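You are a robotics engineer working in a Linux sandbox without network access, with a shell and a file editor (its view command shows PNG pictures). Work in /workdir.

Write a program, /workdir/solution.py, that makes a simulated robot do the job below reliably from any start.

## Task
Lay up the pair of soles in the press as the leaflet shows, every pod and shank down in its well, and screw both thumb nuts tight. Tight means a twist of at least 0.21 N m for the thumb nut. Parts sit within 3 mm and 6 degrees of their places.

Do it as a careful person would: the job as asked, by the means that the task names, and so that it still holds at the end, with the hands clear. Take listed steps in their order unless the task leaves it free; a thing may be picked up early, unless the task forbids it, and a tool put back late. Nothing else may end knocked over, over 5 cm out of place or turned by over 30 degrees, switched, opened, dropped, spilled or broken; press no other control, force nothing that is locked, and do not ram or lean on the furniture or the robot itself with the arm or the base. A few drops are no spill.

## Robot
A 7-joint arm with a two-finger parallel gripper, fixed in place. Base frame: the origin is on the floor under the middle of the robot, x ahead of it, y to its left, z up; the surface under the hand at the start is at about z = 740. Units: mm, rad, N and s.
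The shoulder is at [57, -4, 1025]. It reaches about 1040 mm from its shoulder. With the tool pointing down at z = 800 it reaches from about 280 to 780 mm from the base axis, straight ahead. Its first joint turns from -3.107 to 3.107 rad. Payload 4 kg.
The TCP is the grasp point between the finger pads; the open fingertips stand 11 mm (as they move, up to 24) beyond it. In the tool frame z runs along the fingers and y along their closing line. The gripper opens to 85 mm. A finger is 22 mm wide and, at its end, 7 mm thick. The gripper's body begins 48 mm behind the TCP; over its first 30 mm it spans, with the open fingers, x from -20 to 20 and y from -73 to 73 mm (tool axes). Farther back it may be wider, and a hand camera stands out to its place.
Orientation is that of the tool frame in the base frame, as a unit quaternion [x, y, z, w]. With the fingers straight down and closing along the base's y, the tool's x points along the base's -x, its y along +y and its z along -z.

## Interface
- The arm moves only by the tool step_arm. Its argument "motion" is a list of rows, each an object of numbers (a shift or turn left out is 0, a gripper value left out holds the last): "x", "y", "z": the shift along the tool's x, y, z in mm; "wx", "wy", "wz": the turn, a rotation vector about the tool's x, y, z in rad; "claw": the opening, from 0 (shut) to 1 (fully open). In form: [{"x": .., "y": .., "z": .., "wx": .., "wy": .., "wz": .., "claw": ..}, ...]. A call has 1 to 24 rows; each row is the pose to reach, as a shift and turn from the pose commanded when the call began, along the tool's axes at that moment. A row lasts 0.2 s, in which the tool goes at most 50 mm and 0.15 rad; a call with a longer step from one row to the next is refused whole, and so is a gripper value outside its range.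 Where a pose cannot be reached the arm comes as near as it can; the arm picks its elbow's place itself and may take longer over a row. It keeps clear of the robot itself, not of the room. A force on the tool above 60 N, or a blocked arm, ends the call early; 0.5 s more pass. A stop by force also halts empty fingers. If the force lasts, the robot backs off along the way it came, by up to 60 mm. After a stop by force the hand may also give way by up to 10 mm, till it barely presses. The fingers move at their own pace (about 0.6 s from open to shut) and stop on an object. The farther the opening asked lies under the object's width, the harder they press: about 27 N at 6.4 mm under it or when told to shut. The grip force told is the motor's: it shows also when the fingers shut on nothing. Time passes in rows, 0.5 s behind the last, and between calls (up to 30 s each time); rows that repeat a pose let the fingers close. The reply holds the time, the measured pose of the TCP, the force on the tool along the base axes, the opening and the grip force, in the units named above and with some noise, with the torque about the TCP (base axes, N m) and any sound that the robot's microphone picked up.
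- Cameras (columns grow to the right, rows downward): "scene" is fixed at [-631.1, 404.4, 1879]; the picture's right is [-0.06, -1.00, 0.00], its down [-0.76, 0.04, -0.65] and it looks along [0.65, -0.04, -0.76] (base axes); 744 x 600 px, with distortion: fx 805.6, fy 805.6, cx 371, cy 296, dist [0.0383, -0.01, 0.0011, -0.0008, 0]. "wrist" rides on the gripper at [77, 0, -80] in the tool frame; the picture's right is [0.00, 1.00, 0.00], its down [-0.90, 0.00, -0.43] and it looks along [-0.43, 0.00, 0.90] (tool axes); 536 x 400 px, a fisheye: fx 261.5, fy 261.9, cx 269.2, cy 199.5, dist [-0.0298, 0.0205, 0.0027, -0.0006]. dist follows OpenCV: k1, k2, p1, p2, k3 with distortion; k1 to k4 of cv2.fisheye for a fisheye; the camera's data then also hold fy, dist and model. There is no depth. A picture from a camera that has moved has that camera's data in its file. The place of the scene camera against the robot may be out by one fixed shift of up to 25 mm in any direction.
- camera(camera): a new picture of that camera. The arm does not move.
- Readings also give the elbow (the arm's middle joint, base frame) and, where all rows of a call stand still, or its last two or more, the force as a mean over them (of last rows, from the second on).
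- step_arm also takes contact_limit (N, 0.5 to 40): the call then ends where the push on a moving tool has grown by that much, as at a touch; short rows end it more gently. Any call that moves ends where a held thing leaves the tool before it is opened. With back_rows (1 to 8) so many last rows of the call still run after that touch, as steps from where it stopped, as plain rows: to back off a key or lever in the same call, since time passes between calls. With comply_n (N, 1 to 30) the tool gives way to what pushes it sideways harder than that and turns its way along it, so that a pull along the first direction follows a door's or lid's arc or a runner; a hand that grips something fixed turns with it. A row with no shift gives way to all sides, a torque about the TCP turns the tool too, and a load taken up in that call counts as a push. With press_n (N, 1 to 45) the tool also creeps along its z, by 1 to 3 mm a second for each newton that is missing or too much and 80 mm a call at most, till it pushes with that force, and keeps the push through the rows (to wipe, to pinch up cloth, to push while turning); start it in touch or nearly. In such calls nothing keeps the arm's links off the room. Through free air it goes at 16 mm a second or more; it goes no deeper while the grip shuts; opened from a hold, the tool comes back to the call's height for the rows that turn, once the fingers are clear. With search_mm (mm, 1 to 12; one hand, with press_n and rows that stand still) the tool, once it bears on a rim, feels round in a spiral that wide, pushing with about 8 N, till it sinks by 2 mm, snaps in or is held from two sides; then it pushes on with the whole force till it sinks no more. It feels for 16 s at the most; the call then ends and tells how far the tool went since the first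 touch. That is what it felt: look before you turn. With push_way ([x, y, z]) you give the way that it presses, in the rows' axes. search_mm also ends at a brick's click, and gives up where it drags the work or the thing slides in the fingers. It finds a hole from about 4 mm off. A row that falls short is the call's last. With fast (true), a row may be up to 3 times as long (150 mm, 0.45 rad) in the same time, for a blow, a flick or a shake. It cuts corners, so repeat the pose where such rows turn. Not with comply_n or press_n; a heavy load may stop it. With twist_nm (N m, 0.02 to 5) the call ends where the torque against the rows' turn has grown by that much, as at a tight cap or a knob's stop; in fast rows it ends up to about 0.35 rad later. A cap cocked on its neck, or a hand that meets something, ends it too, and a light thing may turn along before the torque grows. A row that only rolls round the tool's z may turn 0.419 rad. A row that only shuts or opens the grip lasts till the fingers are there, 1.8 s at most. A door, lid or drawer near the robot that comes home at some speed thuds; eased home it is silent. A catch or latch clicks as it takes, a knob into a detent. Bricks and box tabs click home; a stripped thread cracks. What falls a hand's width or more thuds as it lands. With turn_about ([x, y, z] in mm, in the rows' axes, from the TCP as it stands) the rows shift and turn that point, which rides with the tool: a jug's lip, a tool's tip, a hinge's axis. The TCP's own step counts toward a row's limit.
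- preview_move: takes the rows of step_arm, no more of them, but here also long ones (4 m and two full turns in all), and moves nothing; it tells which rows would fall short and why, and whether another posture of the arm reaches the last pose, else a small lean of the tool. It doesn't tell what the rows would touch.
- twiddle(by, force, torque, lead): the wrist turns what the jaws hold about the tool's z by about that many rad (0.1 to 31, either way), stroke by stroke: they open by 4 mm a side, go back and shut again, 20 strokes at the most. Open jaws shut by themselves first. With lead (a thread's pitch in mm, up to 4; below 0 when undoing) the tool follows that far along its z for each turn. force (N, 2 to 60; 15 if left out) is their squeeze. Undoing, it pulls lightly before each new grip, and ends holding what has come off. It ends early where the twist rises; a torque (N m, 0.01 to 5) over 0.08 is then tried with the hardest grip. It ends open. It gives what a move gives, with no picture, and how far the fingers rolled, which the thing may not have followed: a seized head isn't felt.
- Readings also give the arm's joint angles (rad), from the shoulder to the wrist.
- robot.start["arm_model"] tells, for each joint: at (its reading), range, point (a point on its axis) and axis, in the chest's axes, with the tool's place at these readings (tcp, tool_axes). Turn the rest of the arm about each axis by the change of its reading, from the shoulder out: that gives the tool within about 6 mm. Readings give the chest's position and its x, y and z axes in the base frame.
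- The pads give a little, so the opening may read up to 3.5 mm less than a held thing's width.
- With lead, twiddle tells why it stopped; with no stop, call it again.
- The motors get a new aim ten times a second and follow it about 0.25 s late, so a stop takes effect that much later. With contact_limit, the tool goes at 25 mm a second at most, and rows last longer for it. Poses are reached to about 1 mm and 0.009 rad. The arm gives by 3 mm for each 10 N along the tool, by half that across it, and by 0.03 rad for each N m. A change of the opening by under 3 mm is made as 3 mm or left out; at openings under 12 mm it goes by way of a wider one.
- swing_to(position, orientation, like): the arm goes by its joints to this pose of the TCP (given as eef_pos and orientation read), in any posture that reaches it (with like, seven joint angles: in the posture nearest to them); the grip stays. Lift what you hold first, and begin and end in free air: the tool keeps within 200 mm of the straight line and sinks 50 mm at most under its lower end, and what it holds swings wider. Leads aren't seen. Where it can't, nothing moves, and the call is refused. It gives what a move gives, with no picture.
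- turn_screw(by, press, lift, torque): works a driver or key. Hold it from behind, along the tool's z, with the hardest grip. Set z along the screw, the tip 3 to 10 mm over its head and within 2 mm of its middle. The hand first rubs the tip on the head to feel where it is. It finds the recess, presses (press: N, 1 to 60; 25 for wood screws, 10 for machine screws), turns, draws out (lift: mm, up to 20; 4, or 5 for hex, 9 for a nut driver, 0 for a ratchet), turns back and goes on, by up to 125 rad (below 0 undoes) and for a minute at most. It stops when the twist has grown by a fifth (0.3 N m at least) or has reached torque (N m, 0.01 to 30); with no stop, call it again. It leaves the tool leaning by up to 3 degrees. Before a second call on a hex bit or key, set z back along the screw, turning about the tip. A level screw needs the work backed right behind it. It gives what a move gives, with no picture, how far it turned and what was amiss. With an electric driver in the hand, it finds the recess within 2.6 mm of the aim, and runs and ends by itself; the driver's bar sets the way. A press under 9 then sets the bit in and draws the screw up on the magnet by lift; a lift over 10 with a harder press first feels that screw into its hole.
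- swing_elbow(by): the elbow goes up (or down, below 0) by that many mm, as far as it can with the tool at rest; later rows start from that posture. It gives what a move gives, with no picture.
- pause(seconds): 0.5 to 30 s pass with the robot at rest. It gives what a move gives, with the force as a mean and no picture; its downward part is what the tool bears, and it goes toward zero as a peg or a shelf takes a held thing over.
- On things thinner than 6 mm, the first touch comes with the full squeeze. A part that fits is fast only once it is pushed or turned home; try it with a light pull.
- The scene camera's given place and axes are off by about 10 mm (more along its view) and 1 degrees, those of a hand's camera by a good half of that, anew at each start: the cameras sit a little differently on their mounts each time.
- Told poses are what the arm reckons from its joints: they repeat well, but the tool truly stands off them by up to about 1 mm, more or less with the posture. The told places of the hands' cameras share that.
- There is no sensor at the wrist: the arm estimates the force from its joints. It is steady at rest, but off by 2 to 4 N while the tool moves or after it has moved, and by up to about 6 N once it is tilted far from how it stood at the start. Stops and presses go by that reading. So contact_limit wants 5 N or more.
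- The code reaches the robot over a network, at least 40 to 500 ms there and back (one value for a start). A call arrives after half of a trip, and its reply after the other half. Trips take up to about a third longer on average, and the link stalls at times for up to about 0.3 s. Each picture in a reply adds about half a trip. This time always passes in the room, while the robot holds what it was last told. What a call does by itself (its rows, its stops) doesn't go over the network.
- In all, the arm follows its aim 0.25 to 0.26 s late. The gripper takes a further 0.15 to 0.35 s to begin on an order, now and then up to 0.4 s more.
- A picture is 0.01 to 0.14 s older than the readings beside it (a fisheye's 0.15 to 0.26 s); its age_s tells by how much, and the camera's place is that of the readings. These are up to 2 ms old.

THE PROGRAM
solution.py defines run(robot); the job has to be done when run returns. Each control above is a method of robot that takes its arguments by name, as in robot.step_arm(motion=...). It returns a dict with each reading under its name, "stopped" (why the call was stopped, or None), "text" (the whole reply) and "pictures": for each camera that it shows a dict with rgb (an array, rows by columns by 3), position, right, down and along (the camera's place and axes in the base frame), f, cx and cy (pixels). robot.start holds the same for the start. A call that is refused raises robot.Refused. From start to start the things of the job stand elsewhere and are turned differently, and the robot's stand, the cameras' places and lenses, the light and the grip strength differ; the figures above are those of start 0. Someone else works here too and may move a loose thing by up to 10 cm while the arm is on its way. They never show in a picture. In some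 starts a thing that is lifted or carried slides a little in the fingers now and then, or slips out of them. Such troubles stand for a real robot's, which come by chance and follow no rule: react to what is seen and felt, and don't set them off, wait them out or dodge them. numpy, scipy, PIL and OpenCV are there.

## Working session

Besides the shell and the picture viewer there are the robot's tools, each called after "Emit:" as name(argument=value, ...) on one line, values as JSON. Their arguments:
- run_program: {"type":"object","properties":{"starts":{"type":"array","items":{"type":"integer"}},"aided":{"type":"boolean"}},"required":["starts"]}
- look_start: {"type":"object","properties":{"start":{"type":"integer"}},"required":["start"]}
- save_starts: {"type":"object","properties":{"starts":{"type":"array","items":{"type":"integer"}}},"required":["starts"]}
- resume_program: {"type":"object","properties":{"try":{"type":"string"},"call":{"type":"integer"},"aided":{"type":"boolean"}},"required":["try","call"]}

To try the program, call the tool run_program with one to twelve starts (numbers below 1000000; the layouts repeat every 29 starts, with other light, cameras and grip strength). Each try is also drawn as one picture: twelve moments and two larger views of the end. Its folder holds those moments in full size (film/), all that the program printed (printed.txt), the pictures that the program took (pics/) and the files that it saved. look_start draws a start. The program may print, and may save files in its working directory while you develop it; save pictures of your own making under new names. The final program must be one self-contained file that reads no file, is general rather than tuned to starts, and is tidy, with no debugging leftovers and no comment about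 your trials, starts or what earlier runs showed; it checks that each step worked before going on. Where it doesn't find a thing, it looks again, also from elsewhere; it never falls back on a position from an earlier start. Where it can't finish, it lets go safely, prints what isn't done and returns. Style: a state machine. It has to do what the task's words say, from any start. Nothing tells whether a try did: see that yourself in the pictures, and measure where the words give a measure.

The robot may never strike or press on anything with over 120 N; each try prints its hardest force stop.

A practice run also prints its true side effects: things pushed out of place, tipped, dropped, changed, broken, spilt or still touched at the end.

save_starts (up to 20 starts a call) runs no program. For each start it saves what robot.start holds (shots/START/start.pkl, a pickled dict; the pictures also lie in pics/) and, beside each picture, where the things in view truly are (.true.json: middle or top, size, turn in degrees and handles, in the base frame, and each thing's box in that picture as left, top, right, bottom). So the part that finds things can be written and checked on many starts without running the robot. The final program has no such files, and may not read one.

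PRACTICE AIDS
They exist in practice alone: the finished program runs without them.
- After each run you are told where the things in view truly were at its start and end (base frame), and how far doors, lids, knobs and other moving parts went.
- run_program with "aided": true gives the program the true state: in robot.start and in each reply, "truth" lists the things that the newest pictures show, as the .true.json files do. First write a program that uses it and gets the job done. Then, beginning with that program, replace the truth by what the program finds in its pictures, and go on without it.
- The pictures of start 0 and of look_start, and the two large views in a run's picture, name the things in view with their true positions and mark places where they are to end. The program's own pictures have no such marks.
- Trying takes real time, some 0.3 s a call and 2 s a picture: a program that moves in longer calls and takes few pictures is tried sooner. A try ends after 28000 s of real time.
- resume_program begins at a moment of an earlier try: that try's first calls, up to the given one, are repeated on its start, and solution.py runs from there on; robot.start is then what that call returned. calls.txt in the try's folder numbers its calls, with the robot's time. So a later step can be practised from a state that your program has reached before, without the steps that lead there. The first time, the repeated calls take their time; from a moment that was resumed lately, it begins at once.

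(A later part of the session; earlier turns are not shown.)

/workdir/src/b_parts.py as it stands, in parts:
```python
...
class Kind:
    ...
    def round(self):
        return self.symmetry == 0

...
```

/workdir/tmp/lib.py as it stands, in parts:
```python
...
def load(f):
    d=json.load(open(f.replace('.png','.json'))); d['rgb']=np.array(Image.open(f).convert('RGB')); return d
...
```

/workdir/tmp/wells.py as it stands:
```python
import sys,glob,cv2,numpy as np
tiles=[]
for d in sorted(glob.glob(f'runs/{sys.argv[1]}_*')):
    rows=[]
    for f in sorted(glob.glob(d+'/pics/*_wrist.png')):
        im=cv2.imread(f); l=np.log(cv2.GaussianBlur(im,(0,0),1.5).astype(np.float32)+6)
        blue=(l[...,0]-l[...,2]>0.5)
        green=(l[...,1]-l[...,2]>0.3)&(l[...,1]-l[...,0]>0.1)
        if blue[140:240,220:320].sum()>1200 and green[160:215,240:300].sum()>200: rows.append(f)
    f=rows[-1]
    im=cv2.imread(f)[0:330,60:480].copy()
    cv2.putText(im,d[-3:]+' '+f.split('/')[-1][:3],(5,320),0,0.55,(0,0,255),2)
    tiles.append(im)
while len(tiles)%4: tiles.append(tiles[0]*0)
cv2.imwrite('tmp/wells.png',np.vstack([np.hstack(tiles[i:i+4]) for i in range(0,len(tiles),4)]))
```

Emit:
run_program(starts=[165,166,167,168,169,170,171,172,173,174,175,176], aided=false)

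```text
start 165: the program ran to its end; ended at 1216 s after 425 calls; force stops 0; side effects: none; picture: runs/049_start165/film.png
truly, at the start (base frame, mm): left outsole middle [621.0, 300.0, 744.0], turned -84.0 degrees; left midsole middle [492.0, -239.0, 748.0], turned -98.0 degrees; left press board middle [610.0, 522.0, 752.0], turned -89.0 degrees; yellow heel pod middle [400.0, 477.0, 745.0], turned 151.0 degrees; red ball pod middle [418.0, 545.0, 745.0], turned 129.0 degrees; green small pod middle [446.0, 607.0, 745.0], turned -128.0 degrees; green small pod middle [540.0, 640.0, 745.0], turned 37.0 degrees; white arch shank middle [396.0, 389.0, 745.0], turned -113.0 degrees; right outsole middle [653.0, -115.0, 744.0], turned -93.0 degrees; right midsole middle [594.0, 410.0, 748.0], turned -89.0 degrees; right press board middle [719.0, -361.0, 752.0], turned 94.0 degrees; yellow heel pod middle [357.0, 34.0, 745.0], turned 91.0 degrees; red ball pod middle [448.0, -393.0, 745.0], turned -161.0 degrees; green small pod middle [410.0, -341.0, 745.0], turned -31.0 degrees; green small pod middle [539.0, -319.0, 745.0], turned -94.0 degrees; white arch shank middle [457.0, -135.0, 745.0], turned -86.0 degrees
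truly, at the end (base frame, mm): left outsole middle [604.0, 150.0, 756.0], turned -90.0 degrees; left midsole middle [603.0, 151.0, 768.0], turned -90.0 degrees; left press board middle [605.0, 151.0, 789.0], turned -90.0 degrees; right outsole middle [604.0, 40.0, 756.0], turned -90.0 degrees; right midsole middle [603.0, 41.0, 768.0], turned -90.0 degrees; right press board middle [605.0, 41.0, 789.0], turned -90.0 degrees; red clamp bar middle [596.0, 94.0, 807.0], turned -90.0 degrees; thumb nut middle [596.0, 214.0, 819.0], turned -38.0 degrees; thumb nut middle [596.0, -24.0, 819.0], turned -139.0 degrees; leaflet middle [894.0, 107.0, 873.0], turned -89.0 degrees
Setback with the green small pod (left): stopped in row 15: the held thing left the tool; the commanded pose is now the measured one.
Done: the soles are laid up and both nuts are tight.

start 166: the program ran to its end; ended at 1062 s after 372 calls; force stops 0; side effects: none; picture: runs/049_start166/film.png
truly, at the start (base frame, mm): left outsole middle [474.0, 338.0, 744.0], turned -105.0 degrees; left midsole middle [473.0, -174.0, 748.0], turned -91.0 degrees; left press board middle [546.0, 637.0, 752.0], turned -3.0 degrees; yellow heel pod middle [272.0, 423.0, 745.0], turned -146.0 degrees; red ball pod middle [441.0, 553.0, 745.0], turned -47.0 degrees; green small pod middle [347.0, 615.0, 745.0], turned -121.0 degrees; green small pod middle [354.0, 570.0, 745.0], turned -158.0 degrees; white arch shank middle [345.0, 471.0, 745.0], turned -68.0 degrees; right outsole middle [534.0, -67.0, 744.0], turned -86.0 degrees; right midsole middle [523.0, 470.0, 748.0], turned -91.0 degrees; right press board middle [547.0, -347.0, 752.0], turned 169.0 degrees; yellow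 heel pod middle [317.0, -151.0, 745.0], turned -105.0 degrees; red ball pod middle [359.0, -313.0, 745.0], turned 59.0 degrees; green small pod middle [385.0, -381.0, 745.0], turned 179.0 degrees; green small pod middle [399.0, -253.0, 745.0], turned -130.0 degrees; white arch shank middle [291.0, -382.0, 745.0], turned -18.0 degrees
truly, at the end (base frame, mm): left outsole middle [504.0, 200.0, 756.0], turned -90.0 degrees; left midsole middle [504.0, 200.0, 768.0], turned -90.0 degrees; left press board middle [504.0, 200.0, 789.0], turned -90.0 degrees; right outsole middle [504.0, 90.0, 756.0], turned -90.0 degrees; right midsole middle [505.0, 90.0, 768.0], turned -90.0 degrees; right press board middle [504.0, 90.0, 789.0], turned -90.0 degrees; red clamp bar middle [496.0, 145.0, 807.0], turned -90.0 degrees; thumb nut middle [496.0, 26.0, 819.0], turned -177.0 degrees; thumb nut middle [496.0, 264.0, 819.0], turned 40.0 degrees; leaflet middle [792.0, 112.0, 873.0], turned -79.0 degrees
Done: the soles are laid up and both nuts are tight.

start 167: the program ran to its end; ended at 1188 s after 387 calls; force stops 0; side effects: none; picture: runs/049_start167/film.png
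truly, at the start (base frame, mm): left outsole middle [512.0, 243.0, 744.0], turned 86.0 degrees; left midsole middle [592.0, -263.0, 748.0], turned -87.0 degrees; left press board middle [578.0, 496.0, 752.0], turned -93.0 degrees; yellow heel pod middle [351.0, 233.0, 745.0], turned 168.0 degrees; red ball pod middle [503.0, 574.0, 745.0], turned 93.0 degrees; green small pod middle [381.0, 491.0, 745.0], turned 167.0 degrees; green small pod middle [350.0, 580.0, 745.0], turned 81.0 degrees; white arch shank middle [395.0, 394.0, 745.0], turned -19.0 degrees; right outsole middle [528.0, -159.0, 744.0], turned -92.0 degrees; right midsole middle [559.0, 361.0, 748.0], turned -90.0 degrees; right press board middle [572.0, -445.0, 752.0], turned 8.0 degrees; yellow heel pod middle [369.0, -331.0, 745.0], turned -171.0 degrees; red ball pod middle [344.0, -420.0, 745.0], turned 25.0 degrees; green small pod middle [341.0, -276.0, 745.0], turned -94.0 degrees; green small pod middle [434.0, -325.0, 745.0], turned -37.0 degrees; white arch shank middle [423.0, -438.0, 745.0], turned 140.0 degrees
truly, at the end (base frame, mm): left outsole middle [504.0, 100.0, 756.0], turned -90.0 degrees; left midsole middle [504.0, 100.0, 768.0], turned -90.0 degrees; left press board middle [504.0, 100.0, 789.0], turned -90.0 degrees; right outsole middle [504.0, -10.0, 756.0], turned -90.0 degrees; right midsole middle [504.0, -9.0, 768.0], turned -90.0 degrees; right press board middle [504.0, -9.0, 789.0], turned -90.0 degrees; red clamp bar middle [496.0, 45.0, 807.0], turned 90.0 degrees; thumb nut middle [496.0, 164.0, 819.0], turned 148.0 degrees; thumb nut middle [496.0, -74.0, 819.0], turned -156.0 degrees; leaflet middle [790.0, 37.0, 873.0], turned -91.0 degrees
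Done: the soles are laid up and both nuts are tight.

start 168: the program ran to its end; ended at 1191 s after 422 calls; force stops 0; side effects: none; picture: runs/049_start168/film.png
truly, at the start (base frame, mm): left outsole middle [566.0, 301.0, 744.0], turned -95.0 degrees; left midsole middle [581.0, -216.0, 748.0], turned -92.0 degrees; left press board middle [610.0, 526.0, 752.0], turned -89.0 degrees; yellow heel pod middle [363.0, 450.0, 745.0], turned -34.0 degrees; red ball pod middle [440.0, 543.0, 745.0], turned -116.0 degrees; green small pod middle [493.0, 634.0, 745.0], turned 173.0 degrees; green small pod middle [402.0, 384.0, 745.0], turned -119.0 degrees; white arch shank middle [417.0, 158.0, 745.0], turned 172.0 degrees; right outsole middle [531.0, -109.0, 744.0], turned -96.0 degrees; right midsole middle [541.0, 414.0, 748.0], turned -86.0 degrees; right press board middle [669.0, -355.0, 752.0], turned -75.0 degrees; yellow heel pod middle [479.0, -303.0, 745.0], turned 7.0 degrees; red ball pod middle [331.0, -197.0, 745.0], turned 86.0 degrees; green small pod middle [382.0, -119.0, 745.0], turned -134.0 degrees; green small pod middle [507.0, -429.0, 745.0], turned -138.0 degrees; white arch shank middle [395.0, -285.0, 745.0], turned 155.0 degrees
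truly, at the end (base frame, mm): left outsole middle [554.0, 150.0, 756.0], turned -90.0 degrees; left midsole middle [554.0, 150.0, 768.0], turned -90.0 degrees; left press board middle [555.0, 150.0, 789.0], turned -90.0 degrees; right outsole middle [553.0, 40.0, 756.0], turned -90.0 degrees; right midsole middle [553.0, 41.0, 768.0], turned -90.0 degrees; right press board middle [553.0, 40.0, 789.0], turned -90.0 degrees; red clamp bar middle [546.0, 95.0, 807.0], turned 90.0 degrees; thumb nut middle [546.0, -24.0, 819.0], turned 50.0 degrees; thumb nut middle [546.0, 214.0, 819.0], turned 80.0 degrees; leaflet middle [829.0, 189.0, 873.0], turned -90.0 degrees
Done: the soles are laid up and both nuts are tight.

start 169: the program ran to its end; ended at 1282 s after 428 calls; force stops 0; side effects: none; picture: runs/049_start169/film.png
truly, at the start (base frame, mm): left outsole middle [563.0, 205.0, 744.0], turned -83.0 degrees; left midsole middle [560.0, -324.0, 748.0], turned -91.0 degrees; left press board middle [550.0, 414.0, 752.0], turned -89.0 degrees; yellow heel pod middle [339.0, 304.0, 745.0], turned -16.0 degrees; red ball pod middle [354.0, 376.0, 745.0], turned -24.0 degrees; green small pod middle [378.0, 483.0, 745.0], turned -46.0 degrees; green small pod middle [458.0, 507.0, 745.0], turned -154.0 degrees; white arch shank middle [513.0, 508.0, 745.0], turned -21.0 degrees; right outsole middle [562.0, -208.0, 744.0], turned -95.0 degrees; right midsole middle [560.0, 314.0, 748.0], turned -89.0 degrees; right press board middle [589.0, -492.0, 752.0], turned 148.0 degrees; yellow heel pod middle [401.0, -322.0, 745.0], turned -110.0 degrees; red ball pod middle [444.0, -400.0, 745.0], turned 176.0 degrees; green small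 pod middle [375.0, -190.0, 745.0], turned 56.0 degrees; green small pod middle [361.0, -531.0, 745.0], turned 82.0 degrees; white arch shank middle [376.0, -394.0, 745.0], turned 179.0 degrees
truly, at the end (base frame, mm): left outsole middle [555.0, 50.0, 756.0], turned -90.0 degrees; left midsole middle [554.0, 50.0, 768.0], turned -90.0 degrees; left press board middle [555.0, 50.0, 789.0], turned -90.0 degrees; right outsole middle [555.0, -59.0, 756.0], turned -90.0 degrees; right midsole middle [554.0, -61.0, 768.0], turned -90.0 degrees; right press board middle [554.0, -60.0, 789.0], turned -90.0 degrees; red clamp bar middle [546.0, -4.0, 807.0], turned -90.0 degrees; thumb nut middle [546.0, 114.0, 819.0], turned 23.0 degrees; thumb nut middle [546.0, -124.0, 819.0], turned 84.0 degrees; leaflet middle [868.0, -74.0, 873.0], turned -90.0 degrees
Setback with the shank (right): the fingers did not shut on the part as planned.
Setback with the red ball pod (right): stopped in row 20: the held thing left the tool; the commanded pose is now the measured one.
Done: the soles are laid up and both nuts are tight.

start 170: the program ran to its end; ended at 1180 s after 410 calls; force stops 0; side effects: none; picture: runs/049_start170/film.png
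truly, at the start (base frame, mm): left outsole middle [573.0, 312.0, 744.0], turned -93.0 degrees; left midsole middle [493.0, -220.0, 748.0], turned -90.0 degrees; left press board middle [403.0, 591.0, 752.0], turned 174.0 degrees; yellow heel pod middle [336.0, 328.0, 745.0], turned -88.0 degrees; red ball pod middle [311.0, 596.0, 745.0], turned 158.0 degrees; green small pod middle [269.0, 93.0, 745.0], turned 169.0 degrees; green small pod middle [299.0, 470.0, 745.0], turned -33.0 degrees; white arch shank middle [407.0, 260.0, 745.0], turned -30.0 degrees; right outsole middle [626.0, -108.0, 744.0], turned -83.0 degrees; right midsole middle [520.0, 417.0, 748.0], turned -92.0 degrees; right press board middle [516.0, -348.0, 752.0], turned 96.0 degrees; yellow heel pod middle [380.0, -445.0, 745.0], turned -103.0 degrees; red ball pod middle [396.0, -115.0, 745.0], turned 55.0 degrees; green small pod middle [361.0, 64.0, 745.0], turned 94.0 degrees; green small pod middle [267.0, -341.0, 745.0], turned 174.0 degrees; white arch shank middle [333.0, -323.0, 745.0], turned -61.0 degrees
truly, at the end (base frame, mm): left outsole middle [504.0, 150.0, 756.0], turned -91.0 degrees; left midsole middle [505.0, 150.0, 768.0], turned -91.0 degrees; left press board middle [503.0, 151.0, 789.0], turned -90.0 degrees; right outsole middle [505.0, 40.0, 756.0], turned -90.0 degrees; right midsole middle [505.0, 39.0, 768.0], turned -90.0 degrees; right press board middle [505.0, 39.0, 789.0], turned -90.0 degrees; red clamp bar middle [496.0, 96.0, 807.0], turned -90.0 degrees; thumb nut middle [496.0, 214.0, 819.0], turned 50.0 degrees; thumb nut middle [496.0, -24.0, 819.0], turned 164.0 degrees; leaflet middle [824.0, 209.0, 873.0], turned -88.0 degrees
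Setback with the midsole (right): the part is not under the hand.
Setback with the shank (right): stopped in row 24: the held thing left the tool; the commanded pose is now the measured one.
Done: the soles are laid up and both nuts are tight.

start 171: the program ran to its end; ended at 1138 s after 409 calls; force stops 0; side effects: none; picture: runs/049_start171/film.png
truly, at the start (base frame, mm): left outsole middle [274.0, 495.0, 744.0], turned 139.0 degrees; left midsole middle [673.0, 164.0, 748.0], turned -39.0 degrees; left press board middle [130.0, 717.0, 752.0], turned 169.0 degrees; yellow heel pod middle [150.0, 397.0, 745.0], turned 142.0 degrees; red ball pod middle [79.0, 548.0, 745.0], turned -133.0 degrees; green small pod middle [125.0, 464.0, 745.0], turned 120.0 degrees; green small pod middle [212.0, 302.0, 745.0], turned 28.0 degrees; white arch shank middle [61.0, 465.0, 745.0], turned 61.0 degrees; right outsole middle [575.0, 222.0, 744.0], turned -48.0 degrees; right midsole middle [231.0, 599.0, 748.0], turned -46.0 degrees; right press board middle [762.0, -6.0, 752.0], turned -172.0 degrees; yellow heel pod middle [471.0, 40.0, 745.0], turned -58.0 degrees; red ball pod middle [639.0, -136.0, 745.0], turned 14.0 degrees; green small pod middle [438.0, 150.0, 745.0], turned 50.0 degrees; green small pod middle [500.0, -12.0, 745.0], turned -112.0 degrees; white arch shank middle [592.0, -24.0, 745.0], turned -137.0 degrees
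truly, at the end (base frame, mm): left outsole middle [391.0, 392.0, 756.0], turned -46.0 degrees; left midsole middle [391.0, 392.0, 768.0], turned -45.0 degrees; left press board middle [391.0, 392.0, 789.0], turned -45.0 degrees; right outsole middle [469.0, 314.0, 756.0], turned -45.0 degrees; right midsole middle [469.0, 313.0, 768.0], turned -45.0 degrees; right press board middle [469.0, 313.0, 789.0], turned -44.0 degrees; red clamp bar middle [425.0, 348.0, 807.0], turned -45.0 degrees; thumb nut middle [341.0, 431.0, 819.0], turned 101.0 degrees; thumb nut middle [509.0, 263.0, 819.0], turned -30.0 degrees; leaflet middle [737.0, 476.0, 873.0], turned -49.0 degrees
Setback with the shank (right): the part stands proud of its well.
Done: the soles are laid up and both nuts are tight.

start 172: the program ran to its end; ended at 1128 s after 406 calls; force stops 0; side effects: none; picture: runs/049_start172/film.png
truly, at the start (base frame, mm): left outsole middle [645.0, 306.0, 744.0], turned -94.0 degrees; left midsole middle [771.0, -232.0, 748.0], turned -105.0 degrees; left press board middle [682.0, 520.0, 752.0], turned -89.0 degrees; yellow heel pod middle [478.0, 336.0, 745.0], turned -55.0 degrees; red ball pod middle [440.0, 548.0, 745.0], turned -92.0 degrees; green small pod middle [548.0, 640.0, 745.0], turned -127.0 degrees; green small pod middle [710.0, 620.0, 745.0], turned 122.0 degrees; white arch shank middle [450.0, 466.0, 745.0], turned -73.0 degrees; right outsole middle [688.0, -105.0, 744.0], turned -91.0 degrees; right midsole middle [660.0, 414.0, 748.0], turned -89.0 degrees; right press board middle [649.0, -403.0, 752.0], turned 84.0 degrees; yellow heel pod middle [513.0, -303.0, 745.0], turned -116.0 degrees;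 red ball pod middle [429.0, -217.0, 745.0], turned 66.0 degrees; green small pod middle [468.0, -101.0, 745.0], turned 46.0 degrees; green small pod middle [433.0, -34.0, 745.0], turned 168.0 degrees; white arch shank middle [457.0, -383.0, 745.0], turned 178.0 degrees
truly, at the end (base frame, mm): left outsole middle [654.0, 151.0, 756.0], turned -90.0 degrees; left midsole middle [655.0, 151.0, 768.0], turned -90.0 degrees; left press board middle [655.0, 151.0, 789.0], turned -90.0 degrees; right outsole middle [654.0, 41.0, 756.0], turned -90.0 degrees; right midsole middle [654.0, 41.0, 768.0], turned -90.0 degrees; right press board middle [653.0, 40.0, 789.0], turned -90.0 degrees; red clamp bar middle [646.0, 94.0, 807.0], turned -90.0 degrees; thumb nut middle [646.0, 214.0, 819.0], turned 26.0 degrees; thumb nut middle [646.0, -24.0, 819.0], turned 122.0 degrees; leaflet middle [897.0, 181.0, 873.0], turned -91.0 degrees
Done: the soles are laid up and both nuts are tight.

start 173: the program ran to its end; ended at 986 s after 446 calls; force stops 0; side effects: none; picture: runs/049_start173/film.png
truly, at the start (base frame, mm): left outsole middle [606.0, 311.0, 744.0], turned -86.0 degrees; left midsole middle [655.0, -220.0, 748.0], turned -90.0 degrees; left press board middle [699.0, 512.0, 752.0], turned -89.0 degrees; yellow heel pod middle [503.0, 515.0, 745.0], turned 155.0 degrees; red ball pod middle [445.0, 480.0, 745.0], turned -12.0 degrees; green small pod middle [697.0, 599.0, 745.0], turned -135.0 degrees; green small pod middle [537.0, 647.0, 745.0], turned -38.0 degrees; white arch shank middle [457.0, 405.0, 745.0], turned -57.0 degrees; right outsole middle [639.0, -110.0, 744.0], turned -97.0 degrees; right midsole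 middle [660.0, 414.0, 748.0], turned -89.0 degrees; right press board middle [692.0, -376.0, 752.0], turned -121.0 degrees; yellow heel pod middle [452.0, -172.0, 745.0], turned -112.0 degrees; red ball pod middle [495.0, -113.0, 745.0], turned 86.0 degrees; green small pod middle [494.0, -236.0, 745.0], turned 151.0 degrees; green small pod middle [544.0, -338.0, 745.0], turned 23.0 degrees; white arch shank middle [479.0, -363.0, 745.0], turned 6.0 degrees
truly, at the end (base frame, mm): left outsole middle [655.0, 150.0, 756.0], turned -91.0 degrees; left midsole middle [655.0, 150.0, 768.0], turned -90.0 degrees; left press board middle [699.0, 512.0, 752.0], turned -89.0 degrees; green small pod middle [1076.0, 208.0, 751.0], turned 14.0 degrees; right press board middle [692.0, -376.0, 752.0], turned -121.0 degrees; yellow heel pod middle [582.0, 151.0, 772.0], turned -19.0 degrees; red clamp bar middle [488.0, 101.0, 745.0], turned -94.0 degrees; thumb nut middle [421.0, 282.0, 747.0], turned 169.0 degrees; thumb nut middle [436.0, -105.0, 747.0], turned 72.0 degrees
Setback with the shank (right): the part is not under the hand.
Setback with the red ball pod (left): stopped in row 16: the held thing left the tool; the commanded pose is now the measured one.
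Setback with the green small pod (left): stopped in row 14: the held thing left the tool; the commanded pose is now the measured one.
Setback with the green small pod (right): the part is not to be seen.
Setback with the green small pod (right): the part is not to be seen.
Setback with the green small pod (right): the part is not under the hand.
Setback with the green small pod (right): the part is not under the hand.
Setback with the green small pod (right): the hand cannot get at it.
Setback with the green small pod (right): the hand cannot get at it.
Setback with the green small pod (right): the part is not to be seen.
Setback with the green small pod (right): the part is not under the hand.
Setback with the green small pod (right): the part is not under the hand.
Stopped, as the part is not under the hand. Not done: green small pod (right), press board (left), press board (right), bar, thumb nut (left), thumb nut (right), tightening the nuts.

start 174: the program ran to its end; ended at 1157 s after 407 calls; force stops 0; side effects: none; picture: runs/049_start174/film.png
truly, at the start (base frame, mm): left outsole middle [288.0, 581.0, 744.0], turned -45.0 degrees; left midsole middle [662.0, 229.0, 748.0], turned -45.0 degrees; left press board middle [141.0, 810.0, 752.0], turned -40.0 degrees; yellow heel pod middle [34.0, 524.0, 745.0], turned -134.0 degrees; red ball pod middle [131.0, 456.0, 745.0], turned 34.0 degrees; green small pod middle [-90.0, 656.0, 745.0], turned 18.0 degrees; green small pod middle [7.0, 583.0, 745.0], turned -65.0 degrees; white arch shank middle [41.0, 631.0, 745.0], turned -162.0 degrees; right outsole middle [599.0, 312.0, 744.0], turned -47.0 degrees; right midsole middle [240.0, 705.0, 748.0], turned -60.0 degrees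; right press board middle [776.0, 159.0, 752.0], turned -35.0 degrees; yellow heel pod middle [425.0, 153.0, 745.0], turned 96.0 degrees; red ball pod middle [579.0, 37.0, 745.0], turned -38.0 degrees; green small pod middle [489.0, 132.0, 745.0], turned 27.0 degrees; green small pod middle [508.0, 88.0, 745.0], turned -53.0 degrees; white arch shank middle [729.0, -28.0, 745.0], turned -9.0 degrees
truly, at the end (base frame, mm): left outsole middle [392.0, 464.0, 756.0], turned -45.0 degrees; left midsole middle [391.0, 464.0, 768.0], turned -45.0 degrees; left press board middle [392.0, 464.0, 789.0], turned -45.0 degrees; right outsole middle [469.0, 385.0, 756.0], turned -45.0 degrees; right midsole middle [470.0, 386.0, 768.0], turned -45.0 degrees; right press board middle [469.0, 384.0, 789.0], turned -45.0 degrees; red clamp bar middle [425.0, 417.0, 807.0], turned -45.0 degrees; thumb nut middle [341.0, 502.0, 819.0], turned -20.0 degrees; thumb nut middle [509.0, 334.0, 819.0], turned -171.0 degrees; leaflet middle [702.0, 545.0, 873.0], turned -44.0 degrees
Setback with the outsole (right): the part is not under the hand.
Done: the soles are laid up and both nuts are tight.

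start 175: the program ran to its end; ended at 1167 s after 383 calls; force stops 0; side effects: none; picture: runs/049_start175/film.png
truly, at the start (base frame, mm): left outsole middle [293.0, 565.0, 744.0], turned -43.0 degrees; left midsole middle [660.0, 202.0, 748.0], turned -46.0 degrees; left press board middle [68.0, 756.0, 752.0], turned -162.0 degrees; yellow heel pod middle [117.0, 460.0, 745.0], turned -50.0 degrees; red ball pod middle [123.0, 390.0, 745.0], turned 39.0 degrees; green small pod middle [58.0, 482.0, 745.0], turned 93.0 degrees; green small pod middle [4.0, 518.0, 745.0], turned 111.0 degrees; white arch shank middle [85.0, 522.0, 745.0], turned 47.0 degrees; right outsole middle [581.0, 287.0, 744.0], turned -54.0 degrees; right midsole middle [213.0, 637.0, 748.0], turned -44.0 degrees; right press board middle [755.0, 52.0, 752.0], turned -148.0 degrees; yellow heel pod middle [476.0, 132.0, 745.0], turned 126.0 degrees; red ball pod middle [597.0, 62.0, 745.0], turned 142.0 degrees; green small pod middle [694.0, -76.0, 745.0], turned 93.0 degrees; green small pod middle [533.0, 50.0, 745.0], turned -110.0 degrees; white arch shank middle [598.0, -38.0, 745.0], turned -51.0 degrees
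truly, at the end (base frame, mm): left outsole middle [392.0, 463.0, 756.0], turned -45.0 degrees; left midsole middle [391.0, 463.0, 768.0], turned -45.0 degrees; left press board middle [391.0, 462.0, 789.0], turned -45.0 degrees; right outsole middle [469.0, 385.0, 756.0], turned -45.0 degrees; right midsole middle [469.0, 384.0, 768.0], turned -45.0 degrees; right press board middle [470.0, 384.0, 789.0], turned -45.0 degrees; red clamp bar middle [425.0, 417.0, 807.0], turned 135.0 degrees; thumb nut middle [341.0, 502.0, 819.0], turned 129.0 degrees; thumb nut middle [509.0, 334.0, 819.0], turned 102.0 degrees; leaflet middle [635.0, 607.0, 873.0], turned -48.0 degrees
Setback with the green small pod (left): the part is not under the hand.
Done: the soles are laid up and both nuts are tight.

start 176: the program ran to its end; ended at 1254 s after 432 calls; force stops 0; side effects: none; picture: runs/049_start176/film.png
truly, at the start (base frame, mm): left outsole middle [325.0, 533.0, 744.0], turned -43.0 degrees; left midsole middle [727.0, 184.0, 748.0], turned -45.0 degrees; left press board middle [136.0, 748.0, 752.0], turned 112.0 degrees; yellow heel pod middle [160.0, 422.0, 745.0], turned -75.0 degrees; red ball pod middle [101.0, 461.0, 745.0], turned -56.0 degrees; green small pod middle [23.0, 542.0, 745.0], turned 157.0 degrees; green small pod middle [41.0, 599.0, 745.0], turned -3.0 degrees; white arch shank middle [114.0, 538.0, 745.0], turned 136.0 degrees; right outsole middle [616.0, 247.0, 744.0], turned -47.0 degrees; right midsole middle [237.0, 637.0, 748.0], turned 127.0 degrees; right press board middle [880.0, 126.0, 752.0], turned 100.0 degrees; yellow heel pod middle [500.0, 91.0, 745.0], turned -79.0 degrees; red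 ball pod middle [757.0, -82.0, 745.0], turned 104.0 degrees; green small pod middle [492.0, 171.0, 745.0], turned -12.0 degrees; green small pod middle [610.0, -56.0, 745.0], turned 58.0 degrees; white arch shank middle [534.0, 42.0, 745.0], turned -53.0 degrees
truly, at the end (base frame, mm): left outsole middle [427.0, 428.0, 756.0], turned -45.0 degrees; left midsole middle [427.0, 428.0, 768.0], turned -45.0 degrees; left press board middle [427.0, 427.0, 789.0], turned -45.0 degrees; right outsole middle [505.0, 350.0, 756.0], turned -45.0 degrees; right midsole middle [505.0, 351.0, 768.0], turned -45.0 degrees; right press board middle [505.0, 350.0, 789.0], turned -45.0 degrees; red clamp bar middle [461.0, 383.0, 807.0], turned -45.0 degrees; thumb nut middle [376.0, 467.0, 819.0], turned -75.0 degrees; thumb nut middle [544.0, 299.0, 819.0], turned 104.0 degrees; leaflet middle [625.0, 574.0, 873.0], turned -44.0 degrees
Setback with the midsole (right): the part is not under the hand.
Setback with the press board (right): the part has tipped in the fingers.
Done: the soles are laid up and both nuts are tight.
```

```bash
cd /workdir; cp solution.py final_v2.py; cp -r src src_v2; python tmp/wells.py 049; ls runs/049_start173; cat runs/049_start173/printed.txt; sed -n 215,300p runs/049_start173/calls.txt | cut -c1-200
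```

```text
calls.txt
film
film.png
pics
printed.txt
solution.py
Setback with the shank (right): the part is not under the hand.
Setback with the red ball pod (left): stopped in row 16: the held thing left the tool; the commanded pose is now the measured one.
Setback with the green small pod (left): stopped in row 14: the held thing left the tool; the commanded pose is now the measured one.
Setback with the green small pod (right): the part is not to be seen.
Setback with the green small pod (right): the part is not to be seen.
Setback with the green small pod (right): the part is not under the hand.
Setback with the green small pod (right): the part is not under the hand.
Setback with the green small pod (right): the hand cannot get at it.
Setback with the green small pod (right): the hand cannot get at it.
Setback with the green small pod (right): the part is not to be seen.
Setback with the green small pod (right): the part is not under the hand.
Setback with the green small pod (right): the part is not under the hand.
Stopped, as the part is not under the hand. Not done: green small pod (right), press board (left), press board (right), bar, thumb nut (left), thumb nut (right), tightening the nuts.
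215 383.8 s step_arm
216 385.9 s step_arm
217 387.1 s step_arm
218 388.7 s step_arm
219 390.3 s step_arm
220 392.7 s step_arm
221 394.5 s step_arm
222 394.6 s camera
223 399.6 s step_arm
224 399.7 s camera
225 402.4 s step_arm
226 402.6 s camera
227 404.7 s step_arm
228 406.6 s step_arm
229 406.7 s camera
230 410.6 s step_arm
231 411.4 s step_arm
232 413.8 s step_arm
233 416.6 s step_arm
234 416.7 s camera
235 421.3 s step_arm
236 421.4 s camera
237 427.7 s step_arm
238 428.7 s step_arm
239 428.8 s camera
240 440.1 s step_arm
241 440.2 s camera
242 443.4 s step_arm
243 443.5 s camera
244 447.7 s step_arm
245 447.8 s camera
246 452.0 s step_arm
247 452.1 s camera
248 455.3 s step_arm
249 455.4 s camera
250 458.5 s step_arm
251 458.6 s camera
252 462.3 s step_arm
253 462.4 s camera
254 466.6 s step_arm
255 466.7 s camera
256 470.7 s step_arm
257 470.8 s camera
258 474.0 s step_arm
259 474.1 s camera
260 477.6 s step_arm
261 477.8 s camera
262 482.3 s step_arm
263 482.4 s camera
264 485.5 s step_arm
265 485.6 s camera
266 491.9 s step_arm
267 492.7 s step_arm
268 492.9 s camera
269 495.6 s step_arm
270 495.7 s camera
271 497.9 s step_arm
272 499.7 s step_arm
273 499.8 s camera
274 505.6 s step_arm
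275 508.3 s step_arm
276 508.4 s camera
277 510.1 s step_arm
278 512.2 s step_arm
279 513.4 s step_arm
280 515.0 s step_arm
281 516.6 s step_arm
282 518.8 s step_arm
283 520.6 s step_arm
284 520.7 s camera
285 525.4 s step_arm
286 525.5 s camera
287 528.1 s step_arm
288 528.2 s camera
289 530.3 s step_arm
290 532.2 s step_arm
291 532.3 s camera
292 538.1 s step_arm
293 539.1 s step_arm
294 539.2 s camera
295 540.9 s step_arm
296 543.0 s step_arm
297 544.2 s step_arm
298 545.8 s step_arm
299 547.4 s step_arm
300 549.6 s step_arm
```

View /workdir/runs/049_start173/film.png

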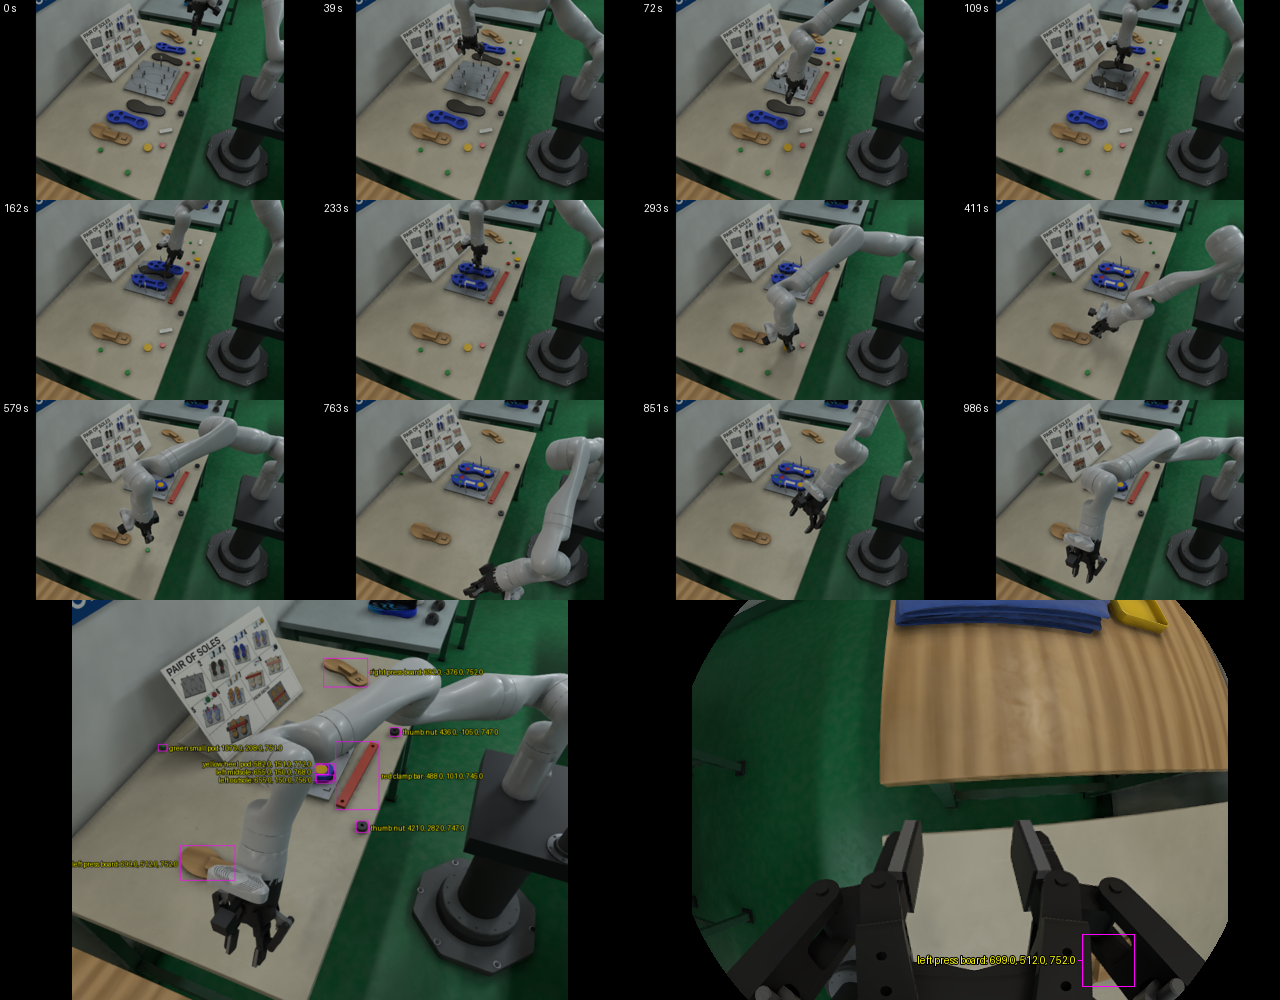

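View /workdir/tmp/wells.png

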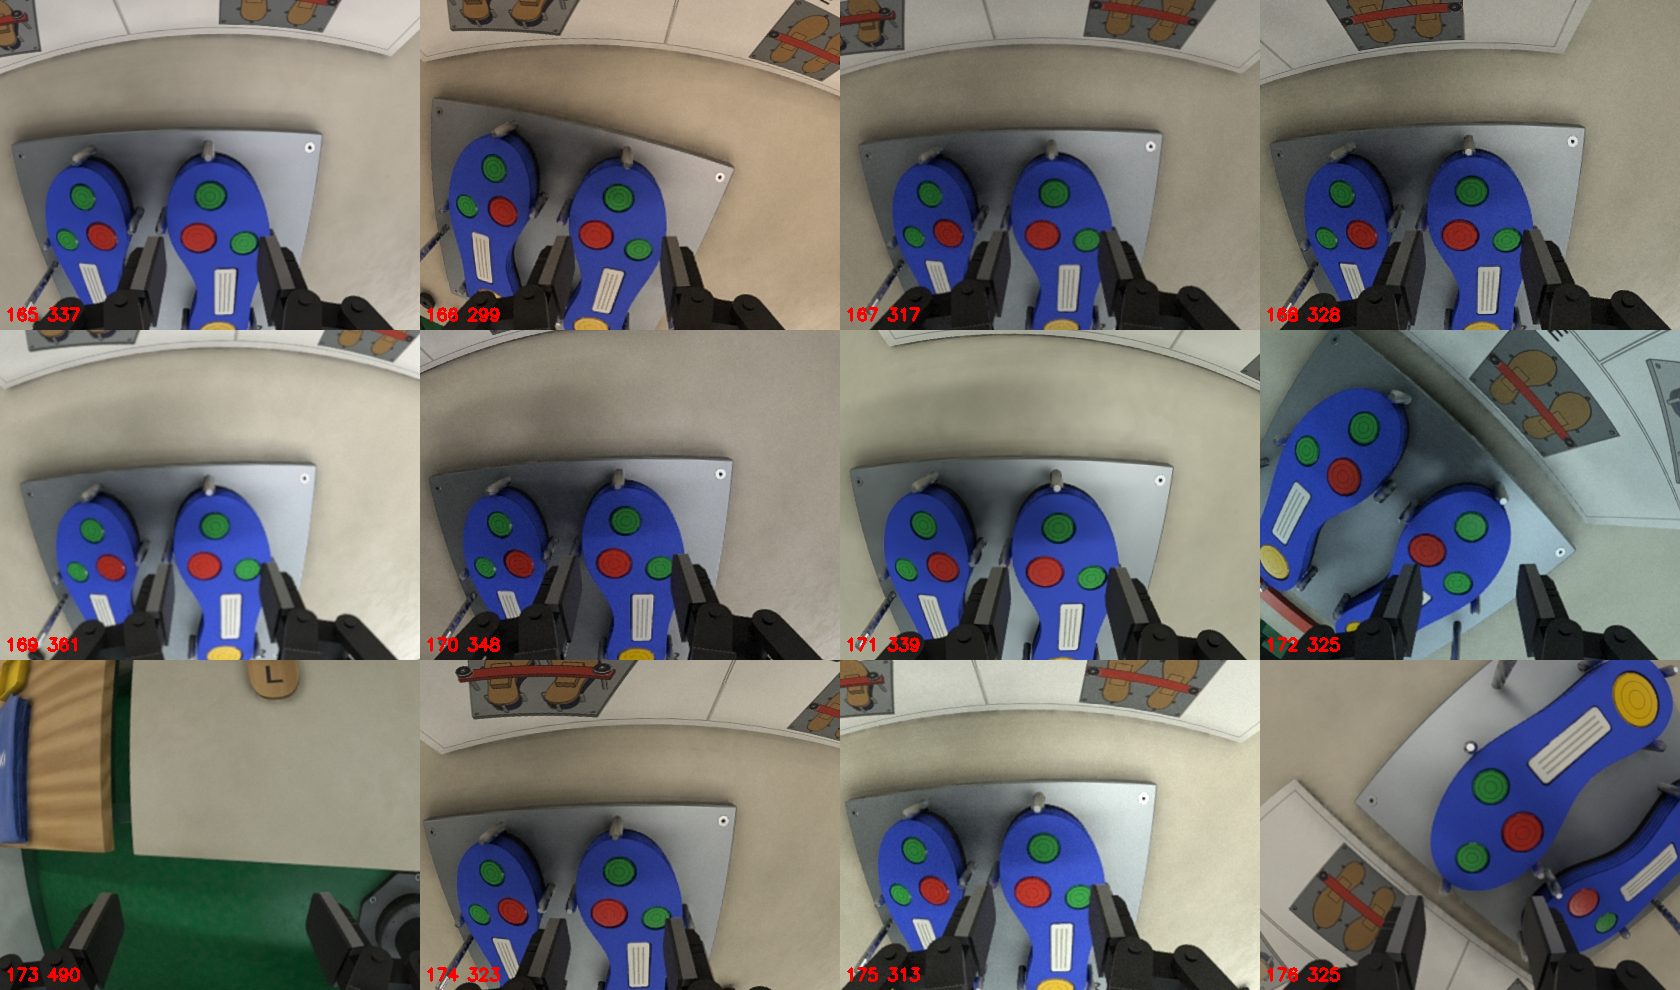

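```bash
cd /workdir; ls runs/049_start173/pics | wc -l; ls runs/049_start173/pics | sed -n '1,6p'; python - <<'E'
import json,glob,numpy as np
for f in sorted(glob.glob('runs/049_start173/pics/*wrist.json')):
    d=json.load(open(f)); 
    print(f.split('/')[-1][:3], np.round(d['position']), np.round(d['along'],2), end=' | ')
E
```

```text
304
000_scene.json
000_scene.png
000_wrist.json
000_wrist.png
016_wrist.json
016_wrist.png
000 [ 378.  -41. 1112.] [ 0.43 -0.   -0.9 ] | 016 [ 569.  206. 1151.] [-0.1  -0.04 -0.99] | 018 [669. 210. 978.] [ 0.   -0.34 -0.94] | 021 [707. 158. 960.] [-0.24 -0.   -0.97] | 023 [ 653.  100. 1021.] [-0.14 -0.01 -0.99] | 025 [706.  38. 960.] [-0.24 -0.   -0.97] | 028 [668. -14. 978.] [ 0.    0.34 -0.94] | 030 [ 664.   95. 1142.] [-0.09 -0.   -1.  ] | 033 [ 642. -245. 1141.] [-0.09  0.   -1.  ] | 035 [ 462. -244. 1142.] [-0.09 -0.   -1.  ] | 038 [ 454.   96. 1142.] [-0.09 -0.   -1.  ] | 041 [ 466.  436. 1141.] [-0.09 -0.   -1.  ] | 043 [ 614.  409. 1141.] [-0.09 -0.   -1.  ] | 046 [629. 319. 954.] [-0.26 -0.02 -0.96] | 048 [646. 319. 883.] [-0.26 -0.02 -0.96] | 052 [646. 320. 857.] [-0.26 -0.02 -0.97] | 055 [696. 157. 917.] [-0.26 -0.01 -0.97] | 061 [696. 157. 927.] [-0.26 -0.01 -0.97] | 064 [ 660. -119.  954.] [-0.26  0.03 -0.96] | 066 [ 679. -120.  884.] [-0.26  0.03 -0.96] | 070 [ 678. -121.  856.] [-0.26  0.03 -0.96] | 073 [696.  31. 916.] [-0.26  0.01 -0.96] | 079 [691.  28. 930.] [-0.2   0.03 -0.98] | 081 [ 677. -215.  956.] [-0.26 -0.   -0.97] | 084 [ 695. -215.  886.] [-0.26 -0.   -0.97] | 087 [ 695. -215.  858.] [-0.26 -0.   -0.97] | 091 [695. 160. 918.] [-0.26 -0.02 -0.97] | 097 [696. 159. 937.] [-0.26 -0.02 -0.97] | 099 [683. 407. 956.] [-0.26 -0.   -0.97] | 102 [701. 408. 886.] [-0.26 -0.   -0.97] | 105 [701. 408. 858.] [-0.26 -0.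   -0.97] | 109 [695.  32. 918.] [-0.26  0.01 -0.96] | 115 [688.  30. 942.] [-0.19  0.02 -0.98] | 117 [528. 448. 947.] [-0.36 -0.23 -0.9 ] | 119 [526. 448. 876.] [-0.36 -0.23 -0.9 ] | 123 [527. 447. 847.] [-0.36 -0.23 -0.9 ] | 125 [725. 157. 898.] [-0.43 -0.   -0.9 ] | 134 [725. 155. 939.] [-0.43 -0.   -0.9 ] | 137 [ 487. -443.  947.] [-0.04  0.43 -0.9 ] | 139 [ 488. -444.  875.] [-0.04  0.43 -0.9 ] | 143 [ 541. -416. 1029.] [-0.32  0.28 -0.9 ] | 146 [ 527. -394.  947.] [-0.08  0.42 -0.9 ] | 148 [ 526. -394.  874.] [-0.08  0.42 -0.9 ] | 151 [ 525. -394.  847.] [-0.08  0.42 -0.9 ] | 155 [722.  34. 898.] [-0.43 -0.   -0.9 ] | 164 [724.  34. 937.] [-0.43 -0.   -0.9 ] | 166 [ 525. -213.  945.] [-0.37  0.22 -0.9 ] | 168 [ 523. -212.  873.] [-0.37  0.22 -0.9 ] | 171 [ 523. -212.  845.] [-0.37  0.22 -0.9 ] | 175 [624. 221. 897.] [-0.22 -0.37 -0.9 ] | 179 [625. 222. 896.] [-0.23 -0.38 -0.9 ] | 188 [623. 220. 937.] [-0.22 -0.37 -0.9 ] | 190 [562. 570. 946.] [-0.31 -0.31 -0.9 ] | 192 [561. 571. 874.] [-0.31 -0.31 -0.9 ] | 196 [562. 571. 846.] [-0.31 -0.3  -0.9 ] | 199 [640.  96. 897.] [-0.31 -0.3  -0.9 ] | 208 [640.  95. 936.] [-0.31 -0.3  -0.9 ] | 210 [ 574. -134.  946.] [-0.41  0.11 -0.9 ] | 212 [ 574. -134.  874.] [-0.41  0.11 -0.9 ] | 215 [ 573. -135.  846.] [-0.41  0.11 -0.9 ] | 221 [ 770.   -4. 1030.] [-0.42  0.   -0.91] | 223 [ 763. -145.  946.] [-0.41  0.11 -0.9 ] | 225 [ 763. -145.  874.] [-0.41  0.11 -0.9 ] | 228 [ 763. -145.  847.] [-0.41  0.11 -0.9 ] | 231 [775.  94. 897.] [-0.37  0.22 -0.9 ] | 239 [773.  94. 937.] [-0.37  0.22 -0.9 ] | 241 [504. 538. 946.] [-0.3 -0.3 -0.9] | 244 [503. 537. 875.] [-0.3  -0.31 -0.9 ] | 247 [504. 537. 847.] [-0.3  -0.31 -0.9 ] | 250 [774.  96. 897.] [-0.38 -0.21 -0.9 ] | 259 [773.  95. 936.] [-0.38 -0.21 -0.9 ] | 261 [657. 554. 955.] [ 0.18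  0.18 -0.97] | 263 [701. 600. 907.] [ 0.18  0.18 -0.97] | 266 [701. 600. 879.] [ 0.18  0.18 -0.97] | 272 [ 576.  454. 1046.] [-0.14 -0.12 -0.98] | 274 [ 585.  359. 1031.] [-0.18  0.39 -0.9 ] | 277 [ 483.  475. 1032.] [ 0.37 -0.23 -0.9 ] | 280 [ 620. -224. 1142.] [-0.09 -0.   -1.  ] | 282 [ 441. -223. 1142.] [-0.09 -0.   -1.  ] | 284 [ 432.  116. 1142.] [-0.09 -0.   -1.  ] | 286 [ 443.  456. 1141.] [-0.09 -0.   -1.  ] | 288 [ 596.  431. 1142.] [-0.09 -0.   -1.  ] | 290 [ 466.  543. 1141.] [-0.09 -0.   -1.  ] | 292 [ 482.  286. 1141.] [-0.09 -0.   -1.  ] | 295 [ 481.  -54. 1142.] [-0.09 -0.   -1.  ] | 297 [ 510. -384. 1140.] [-0.09 -0.   -1.  ] | 299 [ 667. -332. 1141.] [-0.09 -0.   -1.  ] | 301 [ 701. -105. 1141.] [-0.09 -0.   -1.  ] | 303 [ 676.  319. 1141.] [-0.09 -0.   -1.  ] | 305 [ 576.  452. 1141.] [-0.09 -0.   -1.  ] | 309 [ 565. -276.  947.] [-0.37  0.21 -0.9 ] | 311 [ 565. -276.  874.] [-0.37  0.21 -0.9 ] | 314 [ 565. -277.  847.] [-0.37  0.21 -0.9 ] | 317 [720. 248. 898.] [-0.12 -0.41 -0.9 ] | 326 [721. 246. 936.] [-0.12 -0.42 -0.9 ] | 328 [ 613. -379.  947.] [-0.38  0.21 -0.9 ] | 330 [ 615. -378.  874.] [-0.38  0.21 -0.9 ] | 333 [ 614. -378.  847.] [-0.37  0.22 -0.9 ] | 336 [756.  78. 898.] [-0.31 -0.3  -0.9 ] | 345 [756.  78. 938.] [-0.3  -0.31 -0.9 ] | 347 [543. 655. 963.] [-0.05 -0.09 -1.  ] | 349 [561. 684. 898.] [-0.05 -0.09 -1.  ] | 352 [561. 685. 870.] [-0.05 -0.09 -1.  ] | 354 [545. 526. 895.] [-0.1  -0.   -0.99] | 360 [558. 581. 947.] [-0.3 -0.3 -0.9] | 362 [558. 581. 875.] [-0.3 -0.3 -0.9] | 365 [558. 582. 847.] [-0.3 -0.3 -0.9] | 368 [817. 164. 898.] [-0.42 -0.11 -0.9 ] | 376 [817. 162. 937.] [-0.42 -0.1  -0.9 ] | 381 [ 574.  455. 1046.] [-0.13 -0.12 -0.98] | 383 [ 584.  360. 1031.] [-0.18  0.39 -0.9 ] | 386 [ 482.  475. 1031.] [ 0.37 -0.23 -0.9 ] |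 388 [ 620. -225. 1142.] [-0.09 -0.   -1.  ] | 390 [ 441. -224. 1141.] [-0.09 -0.   -1.  ] | 392 [ 431.  116. 1141.] [-0.09 -0.   -1.  ] | 395 [ 443.  455. 1141.] [-0.09 -0.   -1.  ] | 397 [ 597.  430. 1141.] [-0.1 -0.  -1. ] | 399 [ 466.  543. 1142.] [-0.09 -0.   -1.  ] | 401 [ 482.  286. 1141.] [-0.09 -0.   -1.  ] | 403 [ 481.  -54. 1142.] [-0.09 -0.   -1.  ] | 405 [ 510. -384. 1141.] [-0.09 -0.   -1.  ] | 407 [ 667. -333. 1141.] [-0.1 -0.  -1. ] | 409 [ 702. -105. 1141.] [-0.09 -0.   -1.  ] | 411 [ 675.  320. 1142.] [-0.09 -0.   -1.  ] | 413 [ 577.  452. 1141.] [-0.09 -0.   -1.  ] | 418 [ 560.  471. 1046.] [-0.19 -0.06 -0.98] | 420 [ 555.  376. 1028.] [-0.16  0.44 -0.88] | 423 [ 470.  505. 1035.] [ 0.3  -0.25 -0.92] | 427 [448. 652. 954.] [-0.01 -0.08 -1.  ] | 431 [ 432.  590. 1037.] [-0.07 -0.32 -0.94] | 433 [ 488.  512. 1033.] [-0.37  0.1  -0.93] | 436 [ 341.  558. 1028.] [ 0.42 -0.15 -0.9 ] | 440 [355. 732. 820.] [ 0.88 -0.04 -0.47] | 444 [ 408.  530. 1061.] [ 0.07  0.32 -0.94] | 446 [ 431.  451. 1009.] [-0.04  0.74 -0.67] | 449 [ 318.  552. 1034.] [ 0.56  0.2  -0.8 ] | 454 [ 371.  580. 1058.] [ 0.07  0.08 -0.99] | 456 [ 419.  501. 1031.] [-0.19  0.5  -0.84] | 459 [ 280.  568. 1026.] [ 0.55  0.14 -0.82] | 464 [ 448.  514. 1061.] [ 0.2   0.14 -0.97] | 466 [ 492.  433. 1033.] [-0.04  0.58 -0.82] | 469 [ 360.  512. 1017.] [ 0.67  0.15 -0.73] | 471 [535. 676. 956.] [ 0.13  0.21 -0.97] | 475 [ 404.  525. 1060.] [ 0.08  0.37 -0.92] | 478 [ 426.  449. 1004.] [-0.03  0.78 -0.62] | 481 [ 314.  551. 1035.] [ 0.57  0.23 -0.79] | 484 [534. 688. 928.] [-0.01  0.36 -0.93] | 488 [ 425.  560. 1054.] [ 0.09 -0.06 -0.99] | 490 [ 480.  482. 1038.] [-0.21  0.36 -0.91] | 494 [ 336.  537. 1022.] [ 0.56  0.06 -0.82] | 497 [498. 736. 905.] [ 0.    0.1  -0.99] | 
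```

```bash
cd /workdir; python - <<'E'
import cv2,numpy as np
ims=[cv2.imread(f'runs/049_start173/pics/{n}_wrist.png') for n in ('263','266','272','274','277','427')]
cv2.imwrite('tmp/m173.png',np.vstack([np.hstack(ims[:3]),np.hstack(ims[3:])]))
E
ls dev tmp | head -120; cat dev/tail.py
```

```text
dev:
drop.py
ed.py
edge.py
flip.py
model.py
rep.py
tail.py
x1.py
x2.py
x3.py
x4.py

tmp:
a.png
b.png
ba2.py
ba_plate.py
dev.py
exp1.py
exp2.py
exp3.py
fails
l9.pkl
land.py
layouts.pkl
layouts2.pkl
leaf0.png
lib.py
m173.png
mont.py
o0.txt
o1.txt
plate.pkl
rows.pkl
sc_a.png
sc_b.png
scenes0.png
scenes12.png
scenes16.png
scenes4.png
scenes8.png
shapes1.py
sim.py
t.py
t1.py
t10.py
t11.py
t12.py
t13.py
t14.py
t15.py
t16.py
t17.py
t18.py
t19.py
t2.py
t20.py
t21.py
t22.py
t23.py
t24.py
t25.py
t26.py
t27.py
t28.py
t29.py
t3.py
t30.py
t31.py
t32.py
t33.py
t34.py
t35.py
t36.py
t60.py
t61.py
t62.py
t63.py
t64.py
t9.py
t_a.py
t_c.py
t_find.py
t_leaf.py
t_leaf2.py
t_nut.py
t_plate.py
t_spot.py
t_v.py
t_w.py
u1.py
u2.py
u3.py
u4.py
u5.py
u6.py
u7.py
u8.py
u9.py
wells.png
wells.py


# ---- development harness
import pickle, io, base64
LOOKS, SNAPS, CALLS = [], {}, [0]
def log(*words):
    with open('log.txt', 'a') as f:
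        print('%3d' % len(LOOKS), *[np.array2string(np.asarray(w), precision=2, suppress_small=True, max_line_width=200) if isinstance(w, (np.ndarray, float)) else w for w in words], file=f)
class _Counted:
    def __init__(s, robot): s._r = robot; s.start = robot.start; s.Refused = robot.Refused
    def __getattr__(s, name):
        f = getattr(s._r, name)
        def call(**kw):
            CALLS[0] += 1
            return f(**kw)
        return call
class _P(pickle.Pickler):
    def persistent_id(s, o):
        if isinstance(o, Kind): return 'K' + o.name
        if isinstance(o, _Counted): return 'robot'
        if isinstance(o, type) and globals().get(o.__name__) is o: return 'C' + o.__name__
        if getattr(o, '__self__', None).__class__ is Job: return 'M' + o.__name__
import time
BEGAN = time.time()
def snapshot(job, state):
    if time.time() - BEGAN > 7500:
        raise RuntimeError('real time is up')
    f = io.BytesIO(); _P(f).dump(({**job.__dict__, 'views': []}, state.__name__))
    pickle.dump(LOOKS, open('looks.pkl', 'wb'))
    SNAPS.setdefault(CALLS[0], (state.__name__, str(job.todo[0]) if job.todo else '', f.getvalue()))
def run(robot):
    robot = _Counted(robot)
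    try:
        if RESUME is None:
            return Job(robot).work()
        job = Job.__new__(Job)
        class _U(pickle.Unpickler):
            def persistent_load(s, k):
                if k[0] == 'M': return getattr(job, k[1:])
                return robot if k == 'robot' else globals()[k[1:]] if k[0] == 'C' else next(x for x in STOCK if x.name == k[1:])
        CALLS[0] = RESUME[0]
        d, name = _U(io.BytesIO(base64.b64decode(RESUME[1]))).load()
        job.__dict__.update(FRESH); job.__dict__.update(d)
        np.savez('calib.npz', mount=job.mount, told=job.told_mount, press=job.press, white=job.white)
        job.resume_at = getattr(job, RESUME[2] or name); job.work()
    finally:
        pickle.dump(LOOKS, open('looks.pkl', 'wb')); pickle.dump(SNAPS, open('snaps.pkl', 'wb'))
FRESH = {}
```

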